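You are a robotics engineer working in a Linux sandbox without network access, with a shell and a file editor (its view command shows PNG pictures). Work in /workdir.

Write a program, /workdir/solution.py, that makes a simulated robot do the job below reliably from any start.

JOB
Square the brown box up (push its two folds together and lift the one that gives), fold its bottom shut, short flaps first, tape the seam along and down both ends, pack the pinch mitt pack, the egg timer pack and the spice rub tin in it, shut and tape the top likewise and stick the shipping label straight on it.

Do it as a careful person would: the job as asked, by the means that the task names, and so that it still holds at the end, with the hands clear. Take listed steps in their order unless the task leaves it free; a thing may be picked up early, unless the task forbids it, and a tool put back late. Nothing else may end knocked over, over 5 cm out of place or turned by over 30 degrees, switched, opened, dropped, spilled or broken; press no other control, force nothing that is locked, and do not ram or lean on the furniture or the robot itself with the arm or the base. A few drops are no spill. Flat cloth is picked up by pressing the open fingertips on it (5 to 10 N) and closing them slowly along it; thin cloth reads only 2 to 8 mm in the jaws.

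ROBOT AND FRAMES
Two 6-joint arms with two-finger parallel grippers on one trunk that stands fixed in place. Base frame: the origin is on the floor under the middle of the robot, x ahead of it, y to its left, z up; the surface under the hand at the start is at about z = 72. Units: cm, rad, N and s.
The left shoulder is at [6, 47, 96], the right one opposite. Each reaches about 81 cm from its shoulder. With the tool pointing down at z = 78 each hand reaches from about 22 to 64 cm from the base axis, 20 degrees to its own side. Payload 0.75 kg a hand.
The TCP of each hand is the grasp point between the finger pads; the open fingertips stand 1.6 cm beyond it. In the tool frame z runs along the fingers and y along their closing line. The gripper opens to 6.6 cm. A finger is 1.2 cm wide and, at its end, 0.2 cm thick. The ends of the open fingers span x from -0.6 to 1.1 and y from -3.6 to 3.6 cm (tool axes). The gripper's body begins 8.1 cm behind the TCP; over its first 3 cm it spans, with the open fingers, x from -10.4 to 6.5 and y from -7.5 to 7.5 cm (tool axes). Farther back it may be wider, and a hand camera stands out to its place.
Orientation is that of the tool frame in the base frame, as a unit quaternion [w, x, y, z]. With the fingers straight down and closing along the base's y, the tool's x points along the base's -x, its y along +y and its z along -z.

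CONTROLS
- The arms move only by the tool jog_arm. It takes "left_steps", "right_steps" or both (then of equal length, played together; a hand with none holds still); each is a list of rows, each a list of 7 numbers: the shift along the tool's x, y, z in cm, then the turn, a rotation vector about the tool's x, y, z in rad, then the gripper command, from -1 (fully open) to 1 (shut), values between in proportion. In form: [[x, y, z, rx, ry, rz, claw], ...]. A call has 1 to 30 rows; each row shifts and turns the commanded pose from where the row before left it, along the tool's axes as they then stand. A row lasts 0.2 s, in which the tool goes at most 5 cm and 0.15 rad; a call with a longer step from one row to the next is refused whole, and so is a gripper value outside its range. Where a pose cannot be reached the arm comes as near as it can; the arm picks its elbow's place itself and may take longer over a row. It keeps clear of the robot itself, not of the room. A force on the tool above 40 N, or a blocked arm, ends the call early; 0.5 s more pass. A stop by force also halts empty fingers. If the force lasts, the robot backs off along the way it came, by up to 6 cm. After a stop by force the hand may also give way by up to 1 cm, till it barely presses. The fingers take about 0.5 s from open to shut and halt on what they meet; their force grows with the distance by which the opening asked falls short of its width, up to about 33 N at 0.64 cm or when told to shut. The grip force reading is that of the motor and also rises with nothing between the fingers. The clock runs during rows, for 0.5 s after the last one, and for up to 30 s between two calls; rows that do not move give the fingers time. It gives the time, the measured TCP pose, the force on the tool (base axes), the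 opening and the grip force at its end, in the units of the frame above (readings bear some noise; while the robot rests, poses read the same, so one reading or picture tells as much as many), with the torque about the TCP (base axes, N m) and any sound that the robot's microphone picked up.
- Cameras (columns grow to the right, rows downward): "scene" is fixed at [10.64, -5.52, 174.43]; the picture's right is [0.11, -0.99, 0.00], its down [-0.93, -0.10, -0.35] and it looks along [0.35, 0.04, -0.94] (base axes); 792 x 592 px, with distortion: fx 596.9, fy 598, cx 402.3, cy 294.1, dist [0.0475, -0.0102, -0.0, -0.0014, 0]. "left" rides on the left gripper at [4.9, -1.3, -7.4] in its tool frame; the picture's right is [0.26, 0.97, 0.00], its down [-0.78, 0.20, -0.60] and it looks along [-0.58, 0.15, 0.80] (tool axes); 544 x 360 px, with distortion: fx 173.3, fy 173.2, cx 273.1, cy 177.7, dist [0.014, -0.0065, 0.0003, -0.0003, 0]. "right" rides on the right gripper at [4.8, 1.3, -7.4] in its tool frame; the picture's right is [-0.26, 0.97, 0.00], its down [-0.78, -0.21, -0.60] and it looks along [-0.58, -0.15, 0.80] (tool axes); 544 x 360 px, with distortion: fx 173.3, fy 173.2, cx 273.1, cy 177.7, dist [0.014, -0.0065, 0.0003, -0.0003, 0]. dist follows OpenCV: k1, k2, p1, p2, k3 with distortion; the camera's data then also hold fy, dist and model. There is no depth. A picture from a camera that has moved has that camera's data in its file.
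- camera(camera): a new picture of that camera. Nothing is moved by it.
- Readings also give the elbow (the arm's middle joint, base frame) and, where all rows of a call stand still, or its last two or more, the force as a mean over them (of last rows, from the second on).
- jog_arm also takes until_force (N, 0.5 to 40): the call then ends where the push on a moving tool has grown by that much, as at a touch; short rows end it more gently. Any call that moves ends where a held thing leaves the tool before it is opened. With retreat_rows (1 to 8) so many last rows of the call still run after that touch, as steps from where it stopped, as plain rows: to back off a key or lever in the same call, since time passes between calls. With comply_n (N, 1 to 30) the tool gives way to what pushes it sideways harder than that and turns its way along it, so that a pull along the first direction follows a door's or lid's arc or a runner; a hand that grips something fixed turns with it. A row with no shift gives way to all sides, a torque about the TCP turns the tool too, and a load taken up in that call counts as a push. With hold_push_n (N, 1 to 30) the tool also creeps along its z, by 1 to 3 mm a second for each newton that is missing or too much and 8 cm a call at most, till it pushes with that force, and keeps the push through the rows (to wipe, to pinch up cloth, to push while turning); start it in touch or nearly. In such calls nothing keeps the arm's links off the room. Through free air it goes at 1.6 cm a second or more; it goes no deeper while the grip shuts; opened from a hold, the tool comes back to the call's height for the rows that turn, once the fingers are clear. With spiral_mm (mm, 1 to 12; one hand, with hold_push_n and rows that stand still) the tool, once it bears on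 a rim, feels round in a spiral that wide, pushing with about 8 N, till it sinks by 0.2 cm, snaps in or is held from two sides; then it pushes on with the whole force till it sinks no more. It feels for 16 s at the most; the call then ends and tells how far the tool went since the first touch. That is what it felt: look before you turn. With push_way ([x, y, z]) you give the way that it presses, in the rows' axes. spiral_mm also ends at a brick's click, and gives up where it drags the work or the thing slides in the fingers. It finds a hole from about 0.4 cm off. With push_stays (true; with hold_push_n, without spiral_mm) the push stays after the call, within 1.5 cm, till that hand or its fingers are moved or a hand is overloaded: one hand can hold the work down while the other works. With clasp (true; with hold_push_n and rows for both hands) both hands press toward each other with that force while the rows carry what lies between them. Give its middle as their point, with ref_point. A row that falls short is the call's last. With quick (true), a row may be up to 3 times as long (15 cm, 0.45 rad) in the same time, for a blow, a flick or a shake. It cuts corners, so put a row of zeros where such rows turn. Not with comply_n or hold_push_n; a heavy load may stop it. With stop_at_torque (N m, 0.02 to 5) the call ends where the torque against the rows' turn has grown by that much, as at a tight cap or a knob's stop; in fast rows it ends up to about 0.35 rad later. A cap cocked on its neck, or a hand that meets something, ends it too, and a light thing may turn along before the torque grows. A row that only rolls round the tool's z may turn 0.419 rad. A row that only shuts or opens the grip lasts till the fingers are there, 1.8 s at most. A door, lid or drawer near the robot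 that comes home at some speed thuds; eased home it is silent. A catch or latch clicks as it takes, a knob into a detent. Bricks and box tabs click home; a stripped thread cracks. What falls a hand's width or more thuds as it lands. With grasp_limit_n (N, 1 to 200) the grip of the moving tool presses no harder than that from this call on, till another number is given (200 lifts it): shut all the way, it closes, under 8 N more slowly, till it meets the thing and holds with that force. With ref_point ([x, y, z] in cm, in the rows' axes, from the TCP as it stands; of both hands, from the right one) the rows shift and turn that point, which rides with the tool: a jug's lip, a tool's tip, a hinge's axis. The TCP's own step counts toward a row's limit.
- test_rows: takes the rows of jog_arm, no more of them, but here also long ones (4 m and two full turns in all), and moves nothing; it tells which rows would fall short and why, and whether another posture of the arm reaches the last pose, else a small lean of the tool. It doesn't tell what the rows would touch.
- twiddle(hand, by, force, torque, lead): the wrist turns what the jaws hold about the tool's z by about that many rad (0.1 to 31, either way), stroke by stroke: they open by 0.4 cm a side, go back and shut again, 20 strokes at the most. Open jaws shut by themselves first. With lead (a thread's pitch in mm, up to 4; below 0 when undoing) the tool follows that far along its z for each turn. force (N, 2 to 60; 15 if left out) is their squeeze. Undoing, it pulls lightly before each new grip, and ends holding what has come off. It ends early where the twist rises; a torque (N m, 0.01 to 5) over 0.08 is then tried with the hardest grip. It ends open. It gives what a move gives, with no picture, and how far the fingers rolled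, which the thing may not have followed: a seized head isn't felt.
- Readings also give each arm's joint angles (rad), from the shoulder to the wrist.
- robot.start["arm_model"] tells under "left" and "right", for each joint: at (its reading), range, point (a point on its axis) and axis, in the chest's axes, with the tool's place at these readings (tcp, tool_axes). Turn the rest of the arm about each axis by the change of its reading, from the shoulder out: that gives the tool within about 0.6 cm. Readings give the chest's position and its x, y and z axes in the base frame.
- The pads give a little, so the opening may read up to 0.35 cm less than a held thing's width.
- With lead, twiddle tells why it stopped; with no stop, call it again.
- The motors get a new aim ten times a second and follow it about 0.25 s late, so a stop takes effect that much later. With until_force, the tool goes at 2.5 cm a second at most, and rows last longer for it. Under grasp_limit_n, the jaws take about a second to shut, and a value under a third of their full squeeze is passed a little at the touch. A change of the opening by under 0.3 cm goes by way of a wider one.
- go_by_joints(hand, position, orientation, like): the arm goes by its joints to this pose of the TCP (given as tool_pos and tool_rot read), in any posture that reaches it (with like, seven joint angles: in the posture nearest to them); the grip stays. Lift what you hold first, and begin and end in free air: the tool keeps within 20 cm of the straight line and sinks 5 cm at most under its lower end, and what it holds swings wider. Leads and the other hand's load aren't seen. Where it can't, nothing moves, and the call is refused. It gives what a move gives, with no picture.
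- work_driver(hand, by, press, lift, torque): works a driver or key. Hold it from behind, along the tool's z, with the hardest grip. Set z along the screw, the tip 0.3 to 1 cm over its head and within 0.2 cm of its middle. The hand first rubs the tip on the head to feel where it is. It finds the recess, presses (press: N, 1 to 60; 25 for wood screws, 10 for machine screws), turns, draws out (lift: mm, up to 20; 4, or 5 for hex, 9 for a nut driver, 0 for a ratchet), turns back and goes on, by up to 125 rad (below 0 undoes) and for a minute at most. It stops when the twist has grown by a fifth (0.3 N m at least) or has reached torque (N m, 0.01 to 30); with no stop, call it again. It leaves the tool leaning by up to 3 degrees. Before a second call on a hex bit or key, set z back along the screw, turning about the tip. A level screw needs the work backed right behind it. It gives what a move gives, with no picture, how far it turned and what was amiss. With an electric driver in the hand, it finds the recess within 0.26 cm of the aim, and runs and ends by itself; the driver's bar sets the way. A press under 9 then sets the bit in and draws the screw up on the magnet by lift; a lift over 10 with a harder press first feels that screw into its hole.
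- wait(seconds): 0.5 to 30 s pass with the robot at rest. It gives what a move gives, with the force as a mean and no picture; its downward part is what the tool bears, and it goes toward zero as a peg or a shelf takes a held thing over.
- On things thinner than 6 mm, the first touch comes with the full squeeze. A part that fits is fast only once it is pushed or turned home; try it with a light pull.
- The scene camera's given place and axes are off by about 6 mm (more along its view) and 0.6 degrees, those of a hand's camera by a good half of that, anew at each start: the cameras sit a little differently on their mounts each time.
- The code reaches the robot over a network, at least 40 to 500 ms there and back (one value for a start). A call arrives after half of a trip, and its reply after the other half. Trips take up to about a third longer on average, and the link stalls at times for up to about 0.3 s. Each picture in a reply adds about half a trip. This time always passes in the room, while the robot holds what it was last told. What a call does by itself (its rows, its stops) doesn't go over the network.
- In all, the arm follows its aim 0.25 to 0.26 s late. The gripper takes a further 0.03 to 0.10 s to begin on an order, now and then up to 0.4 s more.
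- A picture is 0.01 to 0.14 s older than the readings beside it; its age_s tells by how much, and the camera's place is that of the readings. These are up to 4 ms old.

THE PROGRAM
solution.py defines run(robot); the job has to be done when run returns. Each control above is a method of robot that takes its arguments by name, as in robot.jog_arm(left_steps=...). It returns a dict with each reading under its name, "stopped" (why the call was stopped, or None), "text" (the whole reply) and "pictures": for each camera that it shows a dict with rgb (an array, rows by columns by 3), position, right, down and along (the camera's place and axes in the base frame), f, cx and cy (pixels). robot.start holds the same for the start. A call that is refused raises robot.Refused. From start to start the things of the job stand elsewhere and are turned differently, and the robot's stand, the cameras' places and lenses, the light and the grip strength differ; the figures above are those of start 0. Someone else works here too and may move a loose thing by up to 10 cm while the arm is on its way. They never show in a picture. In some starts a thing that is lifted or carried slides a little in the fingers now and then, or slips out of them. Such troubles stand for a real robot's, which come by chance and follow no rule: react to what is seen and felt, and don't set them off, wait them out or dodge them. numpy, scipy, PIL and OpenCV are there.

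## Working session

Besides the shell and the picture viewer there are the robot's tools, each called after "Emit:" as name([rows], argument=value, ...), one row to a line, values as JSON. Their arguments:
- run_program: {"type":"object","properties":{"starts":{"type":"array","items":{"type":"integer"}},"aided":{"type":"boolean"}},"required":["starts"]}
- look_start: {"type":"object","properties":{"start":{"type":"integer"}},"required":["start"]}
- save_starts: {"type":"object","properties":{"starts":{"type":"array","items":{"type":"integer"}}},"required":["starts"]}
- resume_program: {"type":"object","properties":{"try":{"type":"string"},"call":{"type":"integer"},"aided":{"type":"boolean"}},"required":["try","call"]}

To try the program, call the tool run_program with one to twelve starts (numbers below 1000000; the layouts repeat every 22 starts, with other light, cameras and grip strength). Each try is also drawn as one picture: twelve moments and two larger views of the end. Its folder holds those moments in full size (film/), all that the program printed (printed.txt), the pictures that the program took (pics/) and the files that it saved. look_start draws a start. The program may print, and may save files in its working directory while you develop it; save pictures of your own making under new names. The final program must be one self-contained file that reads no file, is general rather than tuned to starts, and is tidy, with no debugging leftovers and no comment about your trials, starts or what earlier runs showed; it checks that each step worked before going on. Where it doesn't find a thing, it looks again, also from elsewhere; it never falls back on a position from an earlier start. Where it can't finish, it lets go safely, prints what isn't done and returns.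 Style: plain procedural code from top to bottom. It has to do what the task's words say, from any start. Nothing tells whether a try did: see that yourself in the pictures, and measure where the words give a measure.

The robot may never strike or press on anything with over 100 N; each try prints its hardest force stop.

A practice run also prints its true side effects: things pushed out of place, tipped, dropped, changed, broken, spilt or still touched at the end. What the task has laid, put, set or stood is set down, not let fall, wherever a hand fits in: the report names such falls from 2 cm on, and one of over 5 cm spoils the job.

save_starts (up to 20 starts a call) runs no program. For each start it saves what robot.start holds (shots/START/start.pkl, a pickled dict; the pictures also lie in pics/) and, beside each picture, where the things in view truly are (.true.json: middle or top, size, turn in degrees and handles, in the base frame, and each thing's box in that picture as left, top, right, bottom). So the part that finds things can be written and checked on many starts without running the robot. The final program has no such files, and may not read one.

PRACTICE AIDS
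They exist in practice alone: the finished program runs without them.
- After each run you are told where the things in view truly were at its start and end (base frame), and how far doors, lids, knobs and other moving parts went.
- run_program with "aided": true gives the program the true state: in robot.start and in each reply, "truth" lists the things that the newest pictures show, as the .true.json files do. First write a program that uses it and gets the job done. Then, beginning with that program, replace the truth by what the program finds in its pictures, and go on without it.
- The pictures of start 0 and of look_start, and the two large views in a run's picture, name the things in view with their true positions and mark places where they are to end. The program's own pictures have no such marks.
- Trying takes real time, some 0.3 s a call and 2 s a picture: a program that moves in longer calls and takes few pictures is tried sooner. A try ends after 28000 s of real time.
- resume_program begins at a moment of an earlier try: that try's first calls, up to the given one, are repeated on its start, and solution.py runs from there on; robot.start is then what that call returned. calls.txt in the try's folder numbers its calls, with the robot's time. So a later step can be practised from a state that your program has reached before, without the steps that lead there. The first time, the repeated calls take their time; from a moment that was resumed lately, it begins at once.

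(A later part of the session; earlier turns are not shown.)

```bash
cd /workdir && wc -l src/* dev/*.py && cat dev/mk.sh
```

```text
   154 src/10_geo.py
   253 src/20_move.py
   155 src/25_plan.py
   305 src/30_see.py
   159 src/35_things.py
    81 src/37_boxsee.py
    83 src/40_flat.py
    61 src/45_survey.py
   230 src/50_square.py
   256 src/55_box.py
   292 src/60_gun.py
   126 src/65_pack.py
    82 src/70_label.py
    82 src/90_run.py
    71 dev/base0.py
    46 dev/base1.py
    41 dev/dry.py
    23 dev/e1.py
    38 dev/e10.py
    33 dev/e11.py
    10 dev/e12.py
    13 dev/e13.py
     5 dev/e14.py
    12 dev/e15.py
     3 dev/e16.py
     9 dev/e17.py
    12 dev/e18.py
    10 dev/e19.py
    21 dev/e2.py
     8 dev/e20.py
     7 dev/e21.py
    11 dev/e22.py
    17 dev/e23.py
    22 dev/e24.py
    23 dev/e25.py
    26 dev/e26.py
    32 dev/e27.py
    17 dev/e28.py
    12 dev/e29.py
    27 dev/e3.py
    29 dev/e30.py
    33 dev/e31.py
    27 dev/e32.py
     9 dev/e33.py
    21 dev/e34.py
    10 dev/e35.py
     9 dev/e36.py
    11 dev/e37.py
    18 dev/e38.py
    23 dev/e39.py
    25 dev/e4.py
    22 dev/e40.py
    24 dev/e41.py
     8 dev/e42.py
     2 dev/e43.py
    20 dev/e5.py
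    27 dev/e6.py
     9 dev/e7.py
    16 dev/e8.py
    13 dev/e9.py
     2 dev/fix.py
    23 dev/gunlib.py
    77 dev/harness.py
    27 dev/kin.py
    20 dev/lay.py
    60 dev/load.py
    19 dev/mont.py
    20 dev/plot.py
    10 dev/t10.py
    20 dev/t11.py
    29 dev/t12.py
    42 dev/t13.py
    20 dev/t14.py
     8 dev/t15.py
     9 dev/t16.py
    13 dev/t17.py
    11 dev/t18.py
     7 dev/t19.py
     6 dev/t2.py
     7 dev/t20.py
    21 dev/t21.py
    23 dev/t22.py
    10 dev/t23.py
    17 dev/t24.py
    13 dev/t25.py
    13 dev/t26.py
     8 dev/t27.py
    20 dev/t28.py
    25 dev/t29.py
    39 dev/t3.py
     9 dev/t30.py
    28 dev/t31.py
     9 dev/t32.py
    26 dev/t33.py
    11 dev/t34.py
    13 dev/t35.py
    10 dev/t36.py
    28 dev/t37.py
    19 dev/t38.py
    28 dev/t39.py
    28 dev/t4.py
    17 dev/t40.py
     6 dev/t41.py
    14 dev/t42.py
    14 dev/t5.py
     7 dev/t50.py
     2 dev/t51.py
     7 dev/t52.py
     8 dev/t53.py
    25 dev/t6.py
     7 dev/t60.py
    11 dev/t61.py
     9 dev/t62.py
    17 dev/t63.py
     8 dev/t64.py
     9 dev/t7.py
    22 dev/t8.py
    21 dev/t9.py
    20 dev/t_kin.py
    18 dev/tab.py
    21 dev/tapehead.py
    16 dev/vis0.py
    10 dev/x.py
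  4341 total
#!/bin/bash
# mk.sh first last patience [checkpoint.pkl] [experiment.py]
cd /workdir; cat src/*.py dev/harness.py $5 > solution.py
echo "FIRST, LAST, PATIENCE = $1, $2, $3" >> solution.py
if [ -n "$4" ]; then echo "RESUME = '/workdir/$4'" >> solution.py; python3 -c "import pickle; print('call', pickle.load(open('$4','rb'))[0])"; else echo "RESUME = None" >> solution.py; fi
python3 -m py_compile solution.py
```

```bash
cd /workdir && cat src/60_gun.py
```

```text
# ---------------------------------------------------------------- the tape gun
# A grip is the tool's pose in the gun's axes.

GUN_TO_TOOL = frame(-UP, V(0, 1, 0))
SHALLOW, DEEP = at_tip(V(-5.5, -1.7, -2.45), GUN_TO_TOOL), (V(-5.8, -1.7, -3.9), GUN_TO_TOOL)
GUN = np.vstack([circle(ROLLER, 1.2)[::2] + UP * w for w in (-2.9, 2.6)] + [circle(ROLL, 5.5) + UP * w for w in (-2.5, 2.5)]
                + [[(u, v, w) for v in (-2.8, -0.6) for u, w in ((-4, -2.9), (-15.3, -1.5), (-15.3, 1.5))]])


def gun_tool(roller, G, grip):
    """The tool pose that puts the held gun's roller at a point, with the gun's axes G."""
    return roller + G @ (grip[0] - ROLLER), G @ grip[1]


def carry_gun(grip):
    S['gun grip'] = grip
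    S['held']['right'] = (GUN - grip[0]) @ grip[1]
    S['weight']['right'] = (V(3, -0.5, 0) - grip[0]) @ grip[1], UP * 4.0


def upright(heading, lean):
    """The gun's axes when it stands on its roller and leans toward a level heading (rad), the way it is drawn."""
    way = rz(heading)[:, 0]
    u, w = -UP * cosd(lean) - way * sind(lean), np.cross(UP, way)
    return np.column_stack([u, np.cross(w, u), w])


def roll_over(place, grip):
    """Tool poses that come down to the lying gun, roll it up with its head resting on the table, and lift it upright.

    Also returns the joint angles to begin from.
    """
    G0, foot = standing(place)
    p = foot + G0 @ ((grip[0] + V(0, 0.2, 0)) * V(1, 1, 0))
    solid = np.vstack([GUN - grip[0], (hand_points('right', 1.5) + V(0, 0, 0.45)) @ grip[1].T])

    def way(swing):
        tools = []
        for angle in range(0, 91, 10):
            heading = place[2] + np.radians(swing) * angle / 90
            G = rz(heading) @ turn((1, 0, 0), angle) @ turn((0, 0, 1), -np.interp(angle, (45, 90), (0, 20)))
            tools.append((p - UP * (solid @ G.T)[:, 2].min() - G0[:, 1] * 3 * angle / 90, G @ grip[1]))
        lifted = tools[-1][0] + UP * 17 + G0[:, 0] * 6, upright(heading + np.pi, 20) @ grip[1]
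        return from_above(tools[0], 7) + tools[1:] + [lifted, shifted(lifted, V(-2, 8, 8))]

    swing, q = choose('right', way, (0, -12, -24, -36, -48), ['gun', 'table'], 1.5)
    return way(swing), q


def take_gun():
    """Grips the gun's handle where it lies and rolls it upright."""
    def above(place):
        note_gun(place)
        return roll_over(place, SHALLOW)[1], 5.0

    seen = look_for('tape gun', 'right', find_gun, S['gun'], 12, distance=24)
    place = hover_over('tape gun', 'right', above, find_gun, seen)
    if not S['goes'] and np.hypot(*(place - S['gun place'])[:2]) > 4:
        S['gun place'] = place
    way = roll_over(place, SHALLOW)[0][1:]
    move(right=shifted(way[0], UP * 3), step=1.5)
    settle('right')
    move(right=way[0], step=1)
    settle('right')
    set_grip('right', 0)
    show('gun', ['right'])
    check_grip('right', 'tape gun', 1.2, 2.8)
    del S['room']['gun']
    move(right=way[1:-2], step=1, twist=0.08)
    carry_gun(SHALLOW)
    S['put back']['right'] = lay_gun
    move(right=way[-2:], step=1.5, twist=0.1)
    check_grip('right', 'tape gun', 1.2, 2.8)


def deepen_grip():
    """The left hand holds the gun while the right takes it deeper in its fingers, where it cannot twist."""
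    G, roller = upright(np.pi, 10), V(36, -10, 99)
    travel('right', gun_tool(roller, G, S['gun grip']))
    settle('right')
    grasp = roller + G @ (V(-12.1, -1.7, 0) - ROLLER), frame(G[:, 2], -G[:, 1])
    shallow, deep = gun_tool(roller, G, SHALLOW), gun_tool(roller, G, DEEP)
    travel('left', shifted(grasp, -G[:, 2] * 8), 5.0)
    settle('left')
    state('before handover', 'left')
    check_grip('right', 'tape gun', 1.2, 2.8)
    move(left=grasp, step=1.2)
    set_grip('left', 0)
    show('both')
    check_grip('left', 'tape gun', 1.2, 2.8)
    del S['weight']['right']
    set_grip('right', 3.6)
    move(right=[shifted(shallow, -G[:, 0] * 0.7), shifted(deep, -G[:, 0] * 0.3), deep], step=0.5, rest=2, until_force=40)
    show('in')
    went_in = np.linalg.norm(pose('right')[0] - deep[0]) < 0.9
    if not went_in:
        move(right=shallow, step=0.5, until_force=40)
    set_grip('right', 0)
    carry_gun(DEEP if went_in else SHALLOW)
    set_grip('left', 5)
    move(left=shifted(grasp, -G[:, 2] * 12), step=2)
    show('deep')
    check_grip('right', 'tape gun', 0.7, 2.4 * went_in)


def lay_gun():
    """Lays the gun down on its side where it belongs."""
    way = roll_over(S['gun place'], S['gun grip'])[0][:0:-1]
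    travel('right', ease('right', way)[1])
    move(right=[way[1], shifted(way[2], UP * 0.5)], step=1.5, twist=0.1)
    move(right=[shifted(tool, UP * 0.3) for tool in way[3:-1]] + way[-1:], step=1, twist=0.08)
    show('laid', ['right'])
    forget_load('right')
    set_grip('right', 2.6)
    set_grip('right', 5)
    move(right=shifted(way[-1], UP * 9), step=1.5)
    note_gun(S['gun place'])
    note_gun(look_for('tape gun', 'right', find_gun, S['gun'], 12, distance=24))


# ---------------------------------------------------------------- taping
# A stop of the roller is how much nearer than the box's middle it is, how far above the top, and the gun's lean.

def roller_pose(place, top, near, height, lean):
    middle, along, _ = box_axes(place)
    return middle - along * near + UP * (top + height), upright(place[2] + np.pi, lean)


def taping_ease(place, top):
    """How easily the right arm draws the gun over a box at this place, and from which joint angles."""
    stops = ((-4, 9, 15), (-15.5, 4, 5), (-16, -4.5, 5), (-12.3, 1.6, 12), (11.5, 1.2, 30), (13.6, -5.5, 50), (17, -5, 30), (18, 5, 20))
    poses, blocks = [roller_pose(place, top, *stop) for stop in stops], room(['box', 'gun', 'table'])
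    score, q = ease('right', [gun_tool(*one, DEEP) for one in poses], blocks, 1.5)
    return min(score, 0.4 + clearance(np.vstack([roller + (GUN - ROLLER) @ G.T for roller, G in poses]), blocks) / 3), q


def taping_place(rim):
    def ease_at(place):
        return min(fold_ease(place, rim, False), taping_ease(place, rim)[0] + 0.3)

    return best_place(V(39.5, -14, np.radians(3)), (38.5, 39.5, 40.5), np.arange(-20, -10, 1.5), (0, 3, 6), ease_at)


def pinning_ways(place, top):
    """Two ways for the open left hand: down astride the near part of the seam, and from there over to the left flap."""
    middle, along, across = box_axes(place)

    def ways(style):
        first, second, dip = style

        def tool(near, left, height, angle, lean=50):
            back = -along * cosd(angle) + across * sind(angle)
            return at_tip(middle - along * near + across * left + UP * (top + height), frame(leaning(-back, lean), np.cross(back, UP)))

        return ([tool(6, 0, height, first) for height in (8, 2.5, 0)],
                [tool(6, 0, 4, first), tool(6, 9, 4, first, dip), tool(3, 11, 4, 60, dip), tool(0, 5.8, 3, second), tool(0, 5.8, 0, second)])

    styles = [(first, second, dip) for dip in (30, 50) for second in (90, 100, 80) for first in (25, 18, 33)]
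    style, q = choose('left', lambda style: sum(ways(style), []), styles, ['box'], 6.6)
    return (q, *ways(style))


def press_down(hand, tool, newtons):
    """Presses the fingertips down with a force, on a surface that is about where this pose has them."""
    for _ in range(2):
        move(**{hand: pressing(hand, tool, tool[0] + tool[1][:, 2] * 1.6, -UP * newtons)}, step=0.5, rest=2)
        higher = pose(hand)[0][2] - tool[0][2]
        note('     press', hand, round(higher, 2), force(hand).round())
        if abs(higher) < 0.3:
            return
        tool = shifted(tool, UP * np.clip(higher, -1, 1))


def line_gun_up(top):
    """Holds the gun over the seam, and measures with the left camera how it sits in the hand."""
    travel('right', taping_ease(S['box'], top)[1])
    settle('right')
    p, R = pose('right')

    def placed(slip):
        G = R @ DEEP[1].T @ rot(slip[3:])
        return G, p - G @ (DEEP[0] - slip[[0, 2, 1]])

    def shape(slip):
        stand = placed(slip)
        return joined(outline([(TAPE_ROLL, *stand), (TAPE_END, *stand)]), outline([(HANDLE, *stand)], [(TAPE_ROLL, *stand)]))

    G, middle = placed(np.zeros(6))
    cams = [watch('left', middle + G @ V(6, -2, 0), 19, np.degrees(S['box'][2]) + heading, (15, 30, 0)) for heading in (175, 150)]
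    slip, match = refined(cams, shape, lambda cam: np.maximum(ORANGE(cam), RED(cam)), np.zeros(6), (1, 1, 0.3, 0.02, 0.08, 0.02), 1.5)
    G, middle = placed(slip)
    note('   gun slip', slip[:3], np.degrees(slip[3:]), round(match, 2), 'ERR', 'red tape gun' in H['truth'] and (middle - H['truth']['red tape gun']['centre']) @ G)
    if match < 0.35:
        raise Trouble('the tape gun does not sit in the hand as it should')
    carry_gun(((p - middle) @ G, G.T @ R))


def draw_tape(place, top):
    """Draws the tape up the far end, along the seam and down the near end, and cuts it there.

    Returns the stretches where it was heard coming off the roll.
    """
    middle, along, across = box_axes(place)
    off, laid = np.zeros(2), set()  # how much nearer and higher than expected the roller meets the box

    def roller_at(near, height, lean, toward=0.0, upward=0.0):
        point, G = roller_pose(place, top, near + off[0], height + off[1], lean)
        return pressing('right', gun_tool(point, G, S['gun grip']), point, -along * toward + UP * upward)

    def roller():
        p, R = pose('right')
        return p + R @ S['gun grip'][1].T @ (ROLLER - S['gun grip'][0])

    def twist():
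        return V(*S['reading']['right_wrist_torque']) @ across

    def draw(*stops, step=0.5, rest=1):
        """Returns how far above the top the roller has got."""
        move(right=[roller_at(*stop) for stop in stops], step=step, twist=0.06, rest=rest)
        note(str(V(*stops[-1])), '[%d] roller a %.2f z %.2f y %.2f' % (H['n'], (middle - roller()) @ along, roller()[2] - TABLE - top, (roller() - middle) @ across), 'F', force('right').round(), 'T %.2f' % twist(), gap('right'), off)
        return roller()[2] - TABLE - top - off[1]

    def press_on_wall(*stop):
        """The twist on the wrist tells how hard the roller presses."""
        free, lever, expected = twist(), (pose('right')[0] - roller())[2] / 100, off[0]
        for _ in range(4):
            draw(stop, rest=3)
            missing = stop[3] + (twist() - free) / lever
            note('     missing %.1f' % missing)
            if abs(missing) < 0.9:
                return
            off[0] = np.clip(off[0] + missing / 2.6, expected - 2.5, expected + 2.5)

    def listen(stretch, rips):
        note('     stretch', stretch, S['rips'])
        if S['rips'] >= rips:
            laid.add(stretch)
        S['rips'] = 0

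    draw((-13, 8, 8), (-15.5, 4, 5), (-16, 0, 5), step=2)
    q, astride, aside = pinning_ways(place, top)
    travel('left', q, 6.6)
    check_unmoved(box_shape(S['stance']), S['box'])
    settle('left')
    move(left=astride[1], step=0.7)
    press_down('left', astride[2], 16)
    draw((-16, -4.8, 5), step=1)
    settle('right')
    S['rips'] = 0
    press_on_wall(-13.6, -4.8, 5, 6.2)
    lag = -0.8 - draw((-13.6, -0.8, 5, 6.2, 2))
    draw((-13.4, 0.2 + lag, 5, 5, 2), (-12.9, 1.0 + lag, 8, 4, 2), (-12.3, 1.6 + lag, 12, 1.5, 2), (-11.5, 1.6 + lag, 15, 0.5))
    listen('far end', 2)
    off[0] = 0
    off[1] = np.clip(draw((-11.5, 1.2, 15, 0.5, -10), rest=2) - 1.2, -1.2, 1.2)
    draw((-11.5, 1.2, 15, 0.5, -10), (-2, 1.2, 15, 0.5, -10))
    move(left=aside[:-1], grips={'left': 3.0}, step=2)
    settle('left')
    press_down('left', aside[-1], 18)
    off[1] += np.clip(draw((7, 1.2, 23, 0.5, -10)) - 1.2, -0.6, 0.6)
    draw((10.5, 1.2, 25, 0.5, -10), (11.3, 1.2, 30, 0.5, -7))
    listen('seam', 6)
    draw((12.8, 0.9, 40, 0, -3), (14, -0.3, 50), (14.4, -0.8, 50), rest=2)
    press_on_wall(13.6, -0.8, 50, -6.2)
    draw((13.6, -5.5, 50, -6.2, -1))
    listen('near end', 2)
    draw((13.6, -5.5, 34, -3))
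    draw((17, -5, 30), (18, 5, 20), step=1)
    move(left=shifted(aim('left'), across * 8 + UP * 10), step=2)
    return laid


def tape_seam():
    top, shut = RIMS[S['stance']] + 0.12, (box_numbers(S['box'], 90, 90), S['stance'])
    if S['goes']:
        find_box((S['box'], S['stance']), shut)
    else:
        S['taped'] = set()
    if len(S['taped']) < 3:
        take_gun()
        deepen_grip()
        line_gun_up(top)
        S['taped'] |= draw_tape(S['box'][:3], top)
        th('taped')
        lay_gun()
    springs_open = find_box(shut, (box_numbers(S['box'], 90, 50), S['stance']))
    if springs_open:
        S['taped'] = set()
    if len(S['taped']) < 3:
        raise Trouble('the tape has not stuck all the way')
```

```bash
cd /workdir && cat dev/dry.py dev/dryall dev/harness.py && cat src/90_run.py
```

```text
exec(open('/workdir/dev/load.py').read())
import traceback
exec(open('/workdir/src/50_square.py').read().replace('if not 29 < span < 38','if False'))
LAY=pickle.load(open('/workdir/dev/layouts.pkl','rb')); SC=[]; H={'n':0}
def show(*a,**k): pass
state=th=checkpoint=check_unmoved=check_grip=look=show
def note(*a,**k):
    if a and a[0]=='   choose': SC.append('%s%.1f'%(a[1][0],a[2][0]))
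    if a and a[0]=='   place': SC.append('P%.1f(%g,%g,%g)'%(a[1],*a[2],a[3]))
    if a and a[0]=='   berth': SC.append('B%.1f>%.1f(%g,%g,%.0f)'%(a[4],a[3],*a[1][:2],a[2]))
    if a and a[0]=='   relay': SC.append('R%.1f'%a[2][0])
def play(paths,rest=1,**o):
    for h,p in paths.items(): S['aim'][h]=nearest_posture(h,*forward(h,p[-1]),p[-1])
def run_joints(h,path): S['aim'][h]=path[-1]
def joints(h): return S['aim'][h] if h in S['aim'] else np.delete(S['reading'][h+'_joint angles'],2)
def find_flat(c,near,*a): return near if 'box' in S else V(*CUR['flat'])
def find_gun(c,near,*a): return V(*CUR['gun'])
def find_label(c,near,*a): return V(*CUR['label'])
def find_tray(c,near,*a): return V(*CUR['tray'])
def find_leaflet(c,near,*a): return V(*CUR['leaflet'])
def find_thing(c,near,span,name): return S.get(name,V(*CUR[name]))
def fit_box(cams,numbers,stance,most): return 0.9,numbers,stance
def camera_against_flat(c,p): return dict(name=CAM[0])
CAM=['scene']
def look(n): CAM[0]=n
def refined(c,sh,t,start,*a): return start,1
H['truth']={}
def calibrate(v,p): return p
def dry(st=0):
    global CUR; CUR=LAY[st]
    r=fake(st); r.wait=lambda **k: None; r.Refused=KeyboardInterrupt; S['goes']=0
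def dry_all(st,first=0,last=99):
    dry(st); out=[]; t=time.time()
    for i,(what,step) in enumerate(STEPS[:last+1]):
        del SC[:]
        try: step()
        except Trouble as e:
            tb=traceback.extract_tb(sys.exc_info()[2]); out.append('%d:%s !! %s @ %s'%(i,' '.join(SC),e,[(f.name,f.lineno) for f in tb[1:-1]])); break
        low=[s for s in SC if s[0] not in 'lr' or float(s[1:])<0.55]
        if low: out.append('%d:%s'%(i,' '.join(low)))
    print(st,'%.0fs'%(time.time()-t),' | '.join(out),flush=True)
#!/bin/bash
cd /workdir; export OMP_NUM_THREADS=1 OPENBLAS_NUM_THREADS=1
timeout 550 python3 dev/t51.py 0 1 2 3 4 5 6 7 8 9 10 > /tmp/a.txt 2>&1 &  timeout 550 python3 dev/t51.py 11 12 13 14 15 16 17 18 19 20 21 > /tmp/b.txt 2>&1; wait; cat /tmp/a.txt /tmp/b.txt | sed -E 's/ \| [0-9]+:P(1\.[0-9]|0\.[89])\([^)]*\)//g; s/ \| 1[0-2]:R0\.[5-9]//g' | cut -c1-250


# ======== development harness ========
import pickle, sys, traceback, time
np.set_printoptions(precision=2, suppress=True, linewidth=170)
LOG = open('log.txt', 'w'); H = dict(n=0, pic=0, truth={}, all={}, t0=time.process_time())
def note(*a, **k): print(*a, file=LOG, **k); LOG.flush()
def bare(): return {k: v for k, v in S.items() if k not in ('robot', 'reading', 'pictures', 'put back')}
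class Proxy:
    def __init__(s, r): s.r = r; s.start = r.start; s.Refused = r.Refused
    def __getattr__(s, k):
        def f(**a):
            r = getattr(s.r, k)(**a); H['n'] += 1
            if r.get('truth'): H['truth'] = {t['name']: t for t in r['truth']}
            if k == 'camera':
                H['pic'] = H['n']; H['last'] = r['pictures'][a['camera']]; H['all'].update({n: dict(t, call=H['n']) for n, t in H['truth'].items()})
                pic = dict(H['last'], rgb=cv2.imencode('.png', H['last']['rgb'])[1]) if 0 else {x: y for x, y in H['last'].items() if x != 'rgb'}
                pickle.dump((pic, H['truth'], {x: y for x, y in S['reading'].items() if x not in ('pictures', 'text', 'truth')}, S['error'], bare()), open('%04d_%s.pkl' % (H['n'], a['camera']), 'wb'))
                cv2.imwrite('%04d_%s.png' % (H['n'], a['camera']), H['last']['rgb'][:, :, ::-1])
            else:
                x = [l for l in r['text'].split('\n') if not l.startswith(('clock', 'left_', 'right_', 'chest', 'left joints', 'right joints', 'truth', 'stops so'))]
                if x: note('   call', H['n'], [l[:200] for l in x])
            return r
        return f
def show(tag='', hands=HANDS):
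    for h in hands:
        p, R = pose(h); a = aim(h)
        note('%s [%d] %s tip' % (tag, H['n'], h[0]), tip(h), 'lag', p - a[0], np.round(np.degrees(rotvec(R @ a[1].T))), 'F', np.round(force(h)), 'gap', gap(h))
def hinges(T): return ' '.join('%s:%.0f' % (''.join(w[0] for w in n.split()[2:]), t['now']) for n, t in sorted(T.items()) if 'now' in t)
def state(tag, *cams):
    T = {}
    for c in cams or ('scene',):
        S['robot'].camera(camera=c); T.update(H['truth'])
    b = T.get('brown box'); note('# %s [%d] t%.0f' % (tag, H['n'], S['reading']['clock']), hinges(T), '|', b and (b['centre'], b['yaw'], b['tilt']))
    H['T'] = T
    return T
def th(tag): state(tag); show(tag)
TRUE_NAMES = {'tray': 'prize tray', 'gun': 'red tape gun', 'label': 'shipping label', 'leaflet': 'box leaflet', 'flat': 'brown box'}
def true_place(name, T, place):
    if name == 'box':
        g = lambda n: V(*T['brown box' + n]['centre']) if 'brown box' + n in T else None
        l, r, b, f = g(' left wall'), g(' right wall'), g(' back wall'), g('')
        ends, sides = l is not None and r is not None, b is not None and f is not None
        if ends and abs(l[2] - r[2]) < 9: c, d = (l + r) / 2, r - l; a = np.arctan2(d[1], d[0])
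        elif sides: c, d = (b + f) / 2, b - f; a = np.arctan2(d[1], d[0]) + np.pi / 2
        else: return None
        return V(c[0], c[1], place[2] + wrap(2 * (a - place[2])) / 2)
    t = T.get(TRUE_NAMES.get(name, name))
    if t: return V(*t['centre'][:2], place[2] + wrap(4 * (np.radians(t['yaw']) - place[2])) / 4)
def told(name, place, *scores):
    T = {n: t for n, t in H['all'].items() if t['call'] > H['n'] - 7}; true = true_place(name, T, place)
    deg = lambda p: np.r_[p[:2], np.degrees(p[2])]
    note('   saw [%d]' % H['n'], name, deg(place), np.degrees(place[3:]).round() if name == 'box' else '', 'ERR', true is not None and deg(place[:3] - true), V(*scores), hinges(T) if name == 'box' else '')
def checkpoint(name):
    pickle.dump((H['n'], bare(), sorted(S['put back'])), open('cp_%s.pkl' % name, 'wb')); note('CHECKPOINT', name, H['n'])
def logged(number, what, step):
    def f():
        if not S['goes']: checkpoint(str(number))
        note('=== %d %s go %d call %d t%.0f cpu %.0f' % (number, what, S['goes'], H['n'], S['reading']['clock'], time.process_time() - H['t0']))
        if H.get('troubles', 0) + S['goes'] > PATIENCE: raise SystemError('out of patience')
        H['troubles'] = H.get('troubles', 0) + (S['goes'] > 0)
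        step()
    return f
_run, _begin = run, begin
def run(robot):
    global STEPS, begin
    _begin(Proxy(robot)); begin = lambda robot: None
    STEPS = [(what, logged(i, what, step)) for i, (what, step) in enumerate(STEPS)][FIRST:LAST + 1]
    if RESUME:
        H['n'], d, back = pickle.load(open(RESUME, 'rb')); S.update(d)
        if 'right' in back: S['put back']['right'] = lay_gun
    try:
        if 'experiment' in globals(): experiment()
        _run(robot); checkpoint(str(LAST + 1))
    except Exception:
        note(traceback.format_exc())
    note('END call %d t%.0f cpu %.0f' % (H['n'], S['reading']['clock'], time.process_time() - H['t0']))


# ---------------------------------------------------------------- the job

STEPS = (('find the flat box', measure_arms),
         ('find the other things', find_everything),
         ('square the box up', open_box),
         ('stand the box upside down', stand_upside_down),
         ('fold the short bottom flaps', fold_short_flaps),
         ('fold the long bottom flaps', fold_long_flaps),
         ('tape the bottom', tape_seam),
         ('turn the box on its end', stand_on_end),
         ('stand the box upright', stand_upright),
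         ('make room for packing', make_room_to_pack),
         ('pack the spice rub tin', lambda: pack('spice rub tin')),
         ('pack the egg timer pack', lambda: pack('egg timer pack')),
         ('pack the pinch mitt pack', lambda: pack('pinch mitt pack')),
         ('fold the short top flaps', fold_short_flaps),
         ('fold the long top flaps', fold_long_flaps),
         ('tape the top', tape_seam),
         ('peel the label off', take_label),
         ('stick the label on', stick_label))


def succeeds(action):
    """Runs an action and tells whether it went through; prints what was amiss."""
    try:
        action()
    except (Trouble, S['robot'].Refused) as trouble:
        print('Trouble:', trouble)
        note('TROUBLE', H['n'], trouble, [(f.name, f.lineno) for f in traceback.extract_tb(sys.exc_info()[2])[2:]])
        return False
    return True


def draw_back(hand):
    """Opens a hand that carries nothing, and takes it back and up from what it touches."""
    take_stock(hand)
    if hand in S['put back'] and gap(hand) < 0.5:
        forget_load(hand)
    if hand not in S['held']:
        set_grip(hand, min(6.6, gap(hand) + 1.5))
    p, R = aim(hand)
    back = p - R[:, 2] * 3 * (hand not in S['held']) + UP * 2
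    for goal in (back + UP * 10, back + UP * 5, back):
        if follow(hand, straight({hand: (p, R)}, {hand: [(goal, R)]}, 1.5, 0.1)[hand], S['aim'][hand]):
            return move(**{hand: [(back, R), (goal, R)]}, step=1.5)


def back_off():
    """Gets both hands clear and puts back what they hold."""
    for hand in HANDS:
        succeeds(lambda: draw_back(hand))
    for hand in sorted(HANDS, key=lambda hand: hand in S['put back']):
        succeeds(S['put back'].get(hand, lambda: None))
        succeeds(lambda: park(hand))


def let_go(hand):
    """Lowers what a hand still holds until it rests on something, and lets go of it."""
    touch(hand, UP * (TABLE + 1 - tip(hand)[2]), 5)
    forget_load(hand)
    set_grip(hand, 6.6)
    draw_back(hand)
    park(hand)


def run(robot):
    begin(robot)
    for number, (what, step) in enumerate(STEPS):
        for S['goes'] in range(3):
            if succeeds(step):
                break
            back_off()
        else:
            for hand in list(S['held']):
                succeeds(lambda: let_go(hand))
            print('Not done:', '; '.join(what for what, _ in STEPS[number:]))
            return
    for hand in HANDS:
        succeeds(lambda: park(hand))
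    print('The box is packed, taped and labelled.')
```

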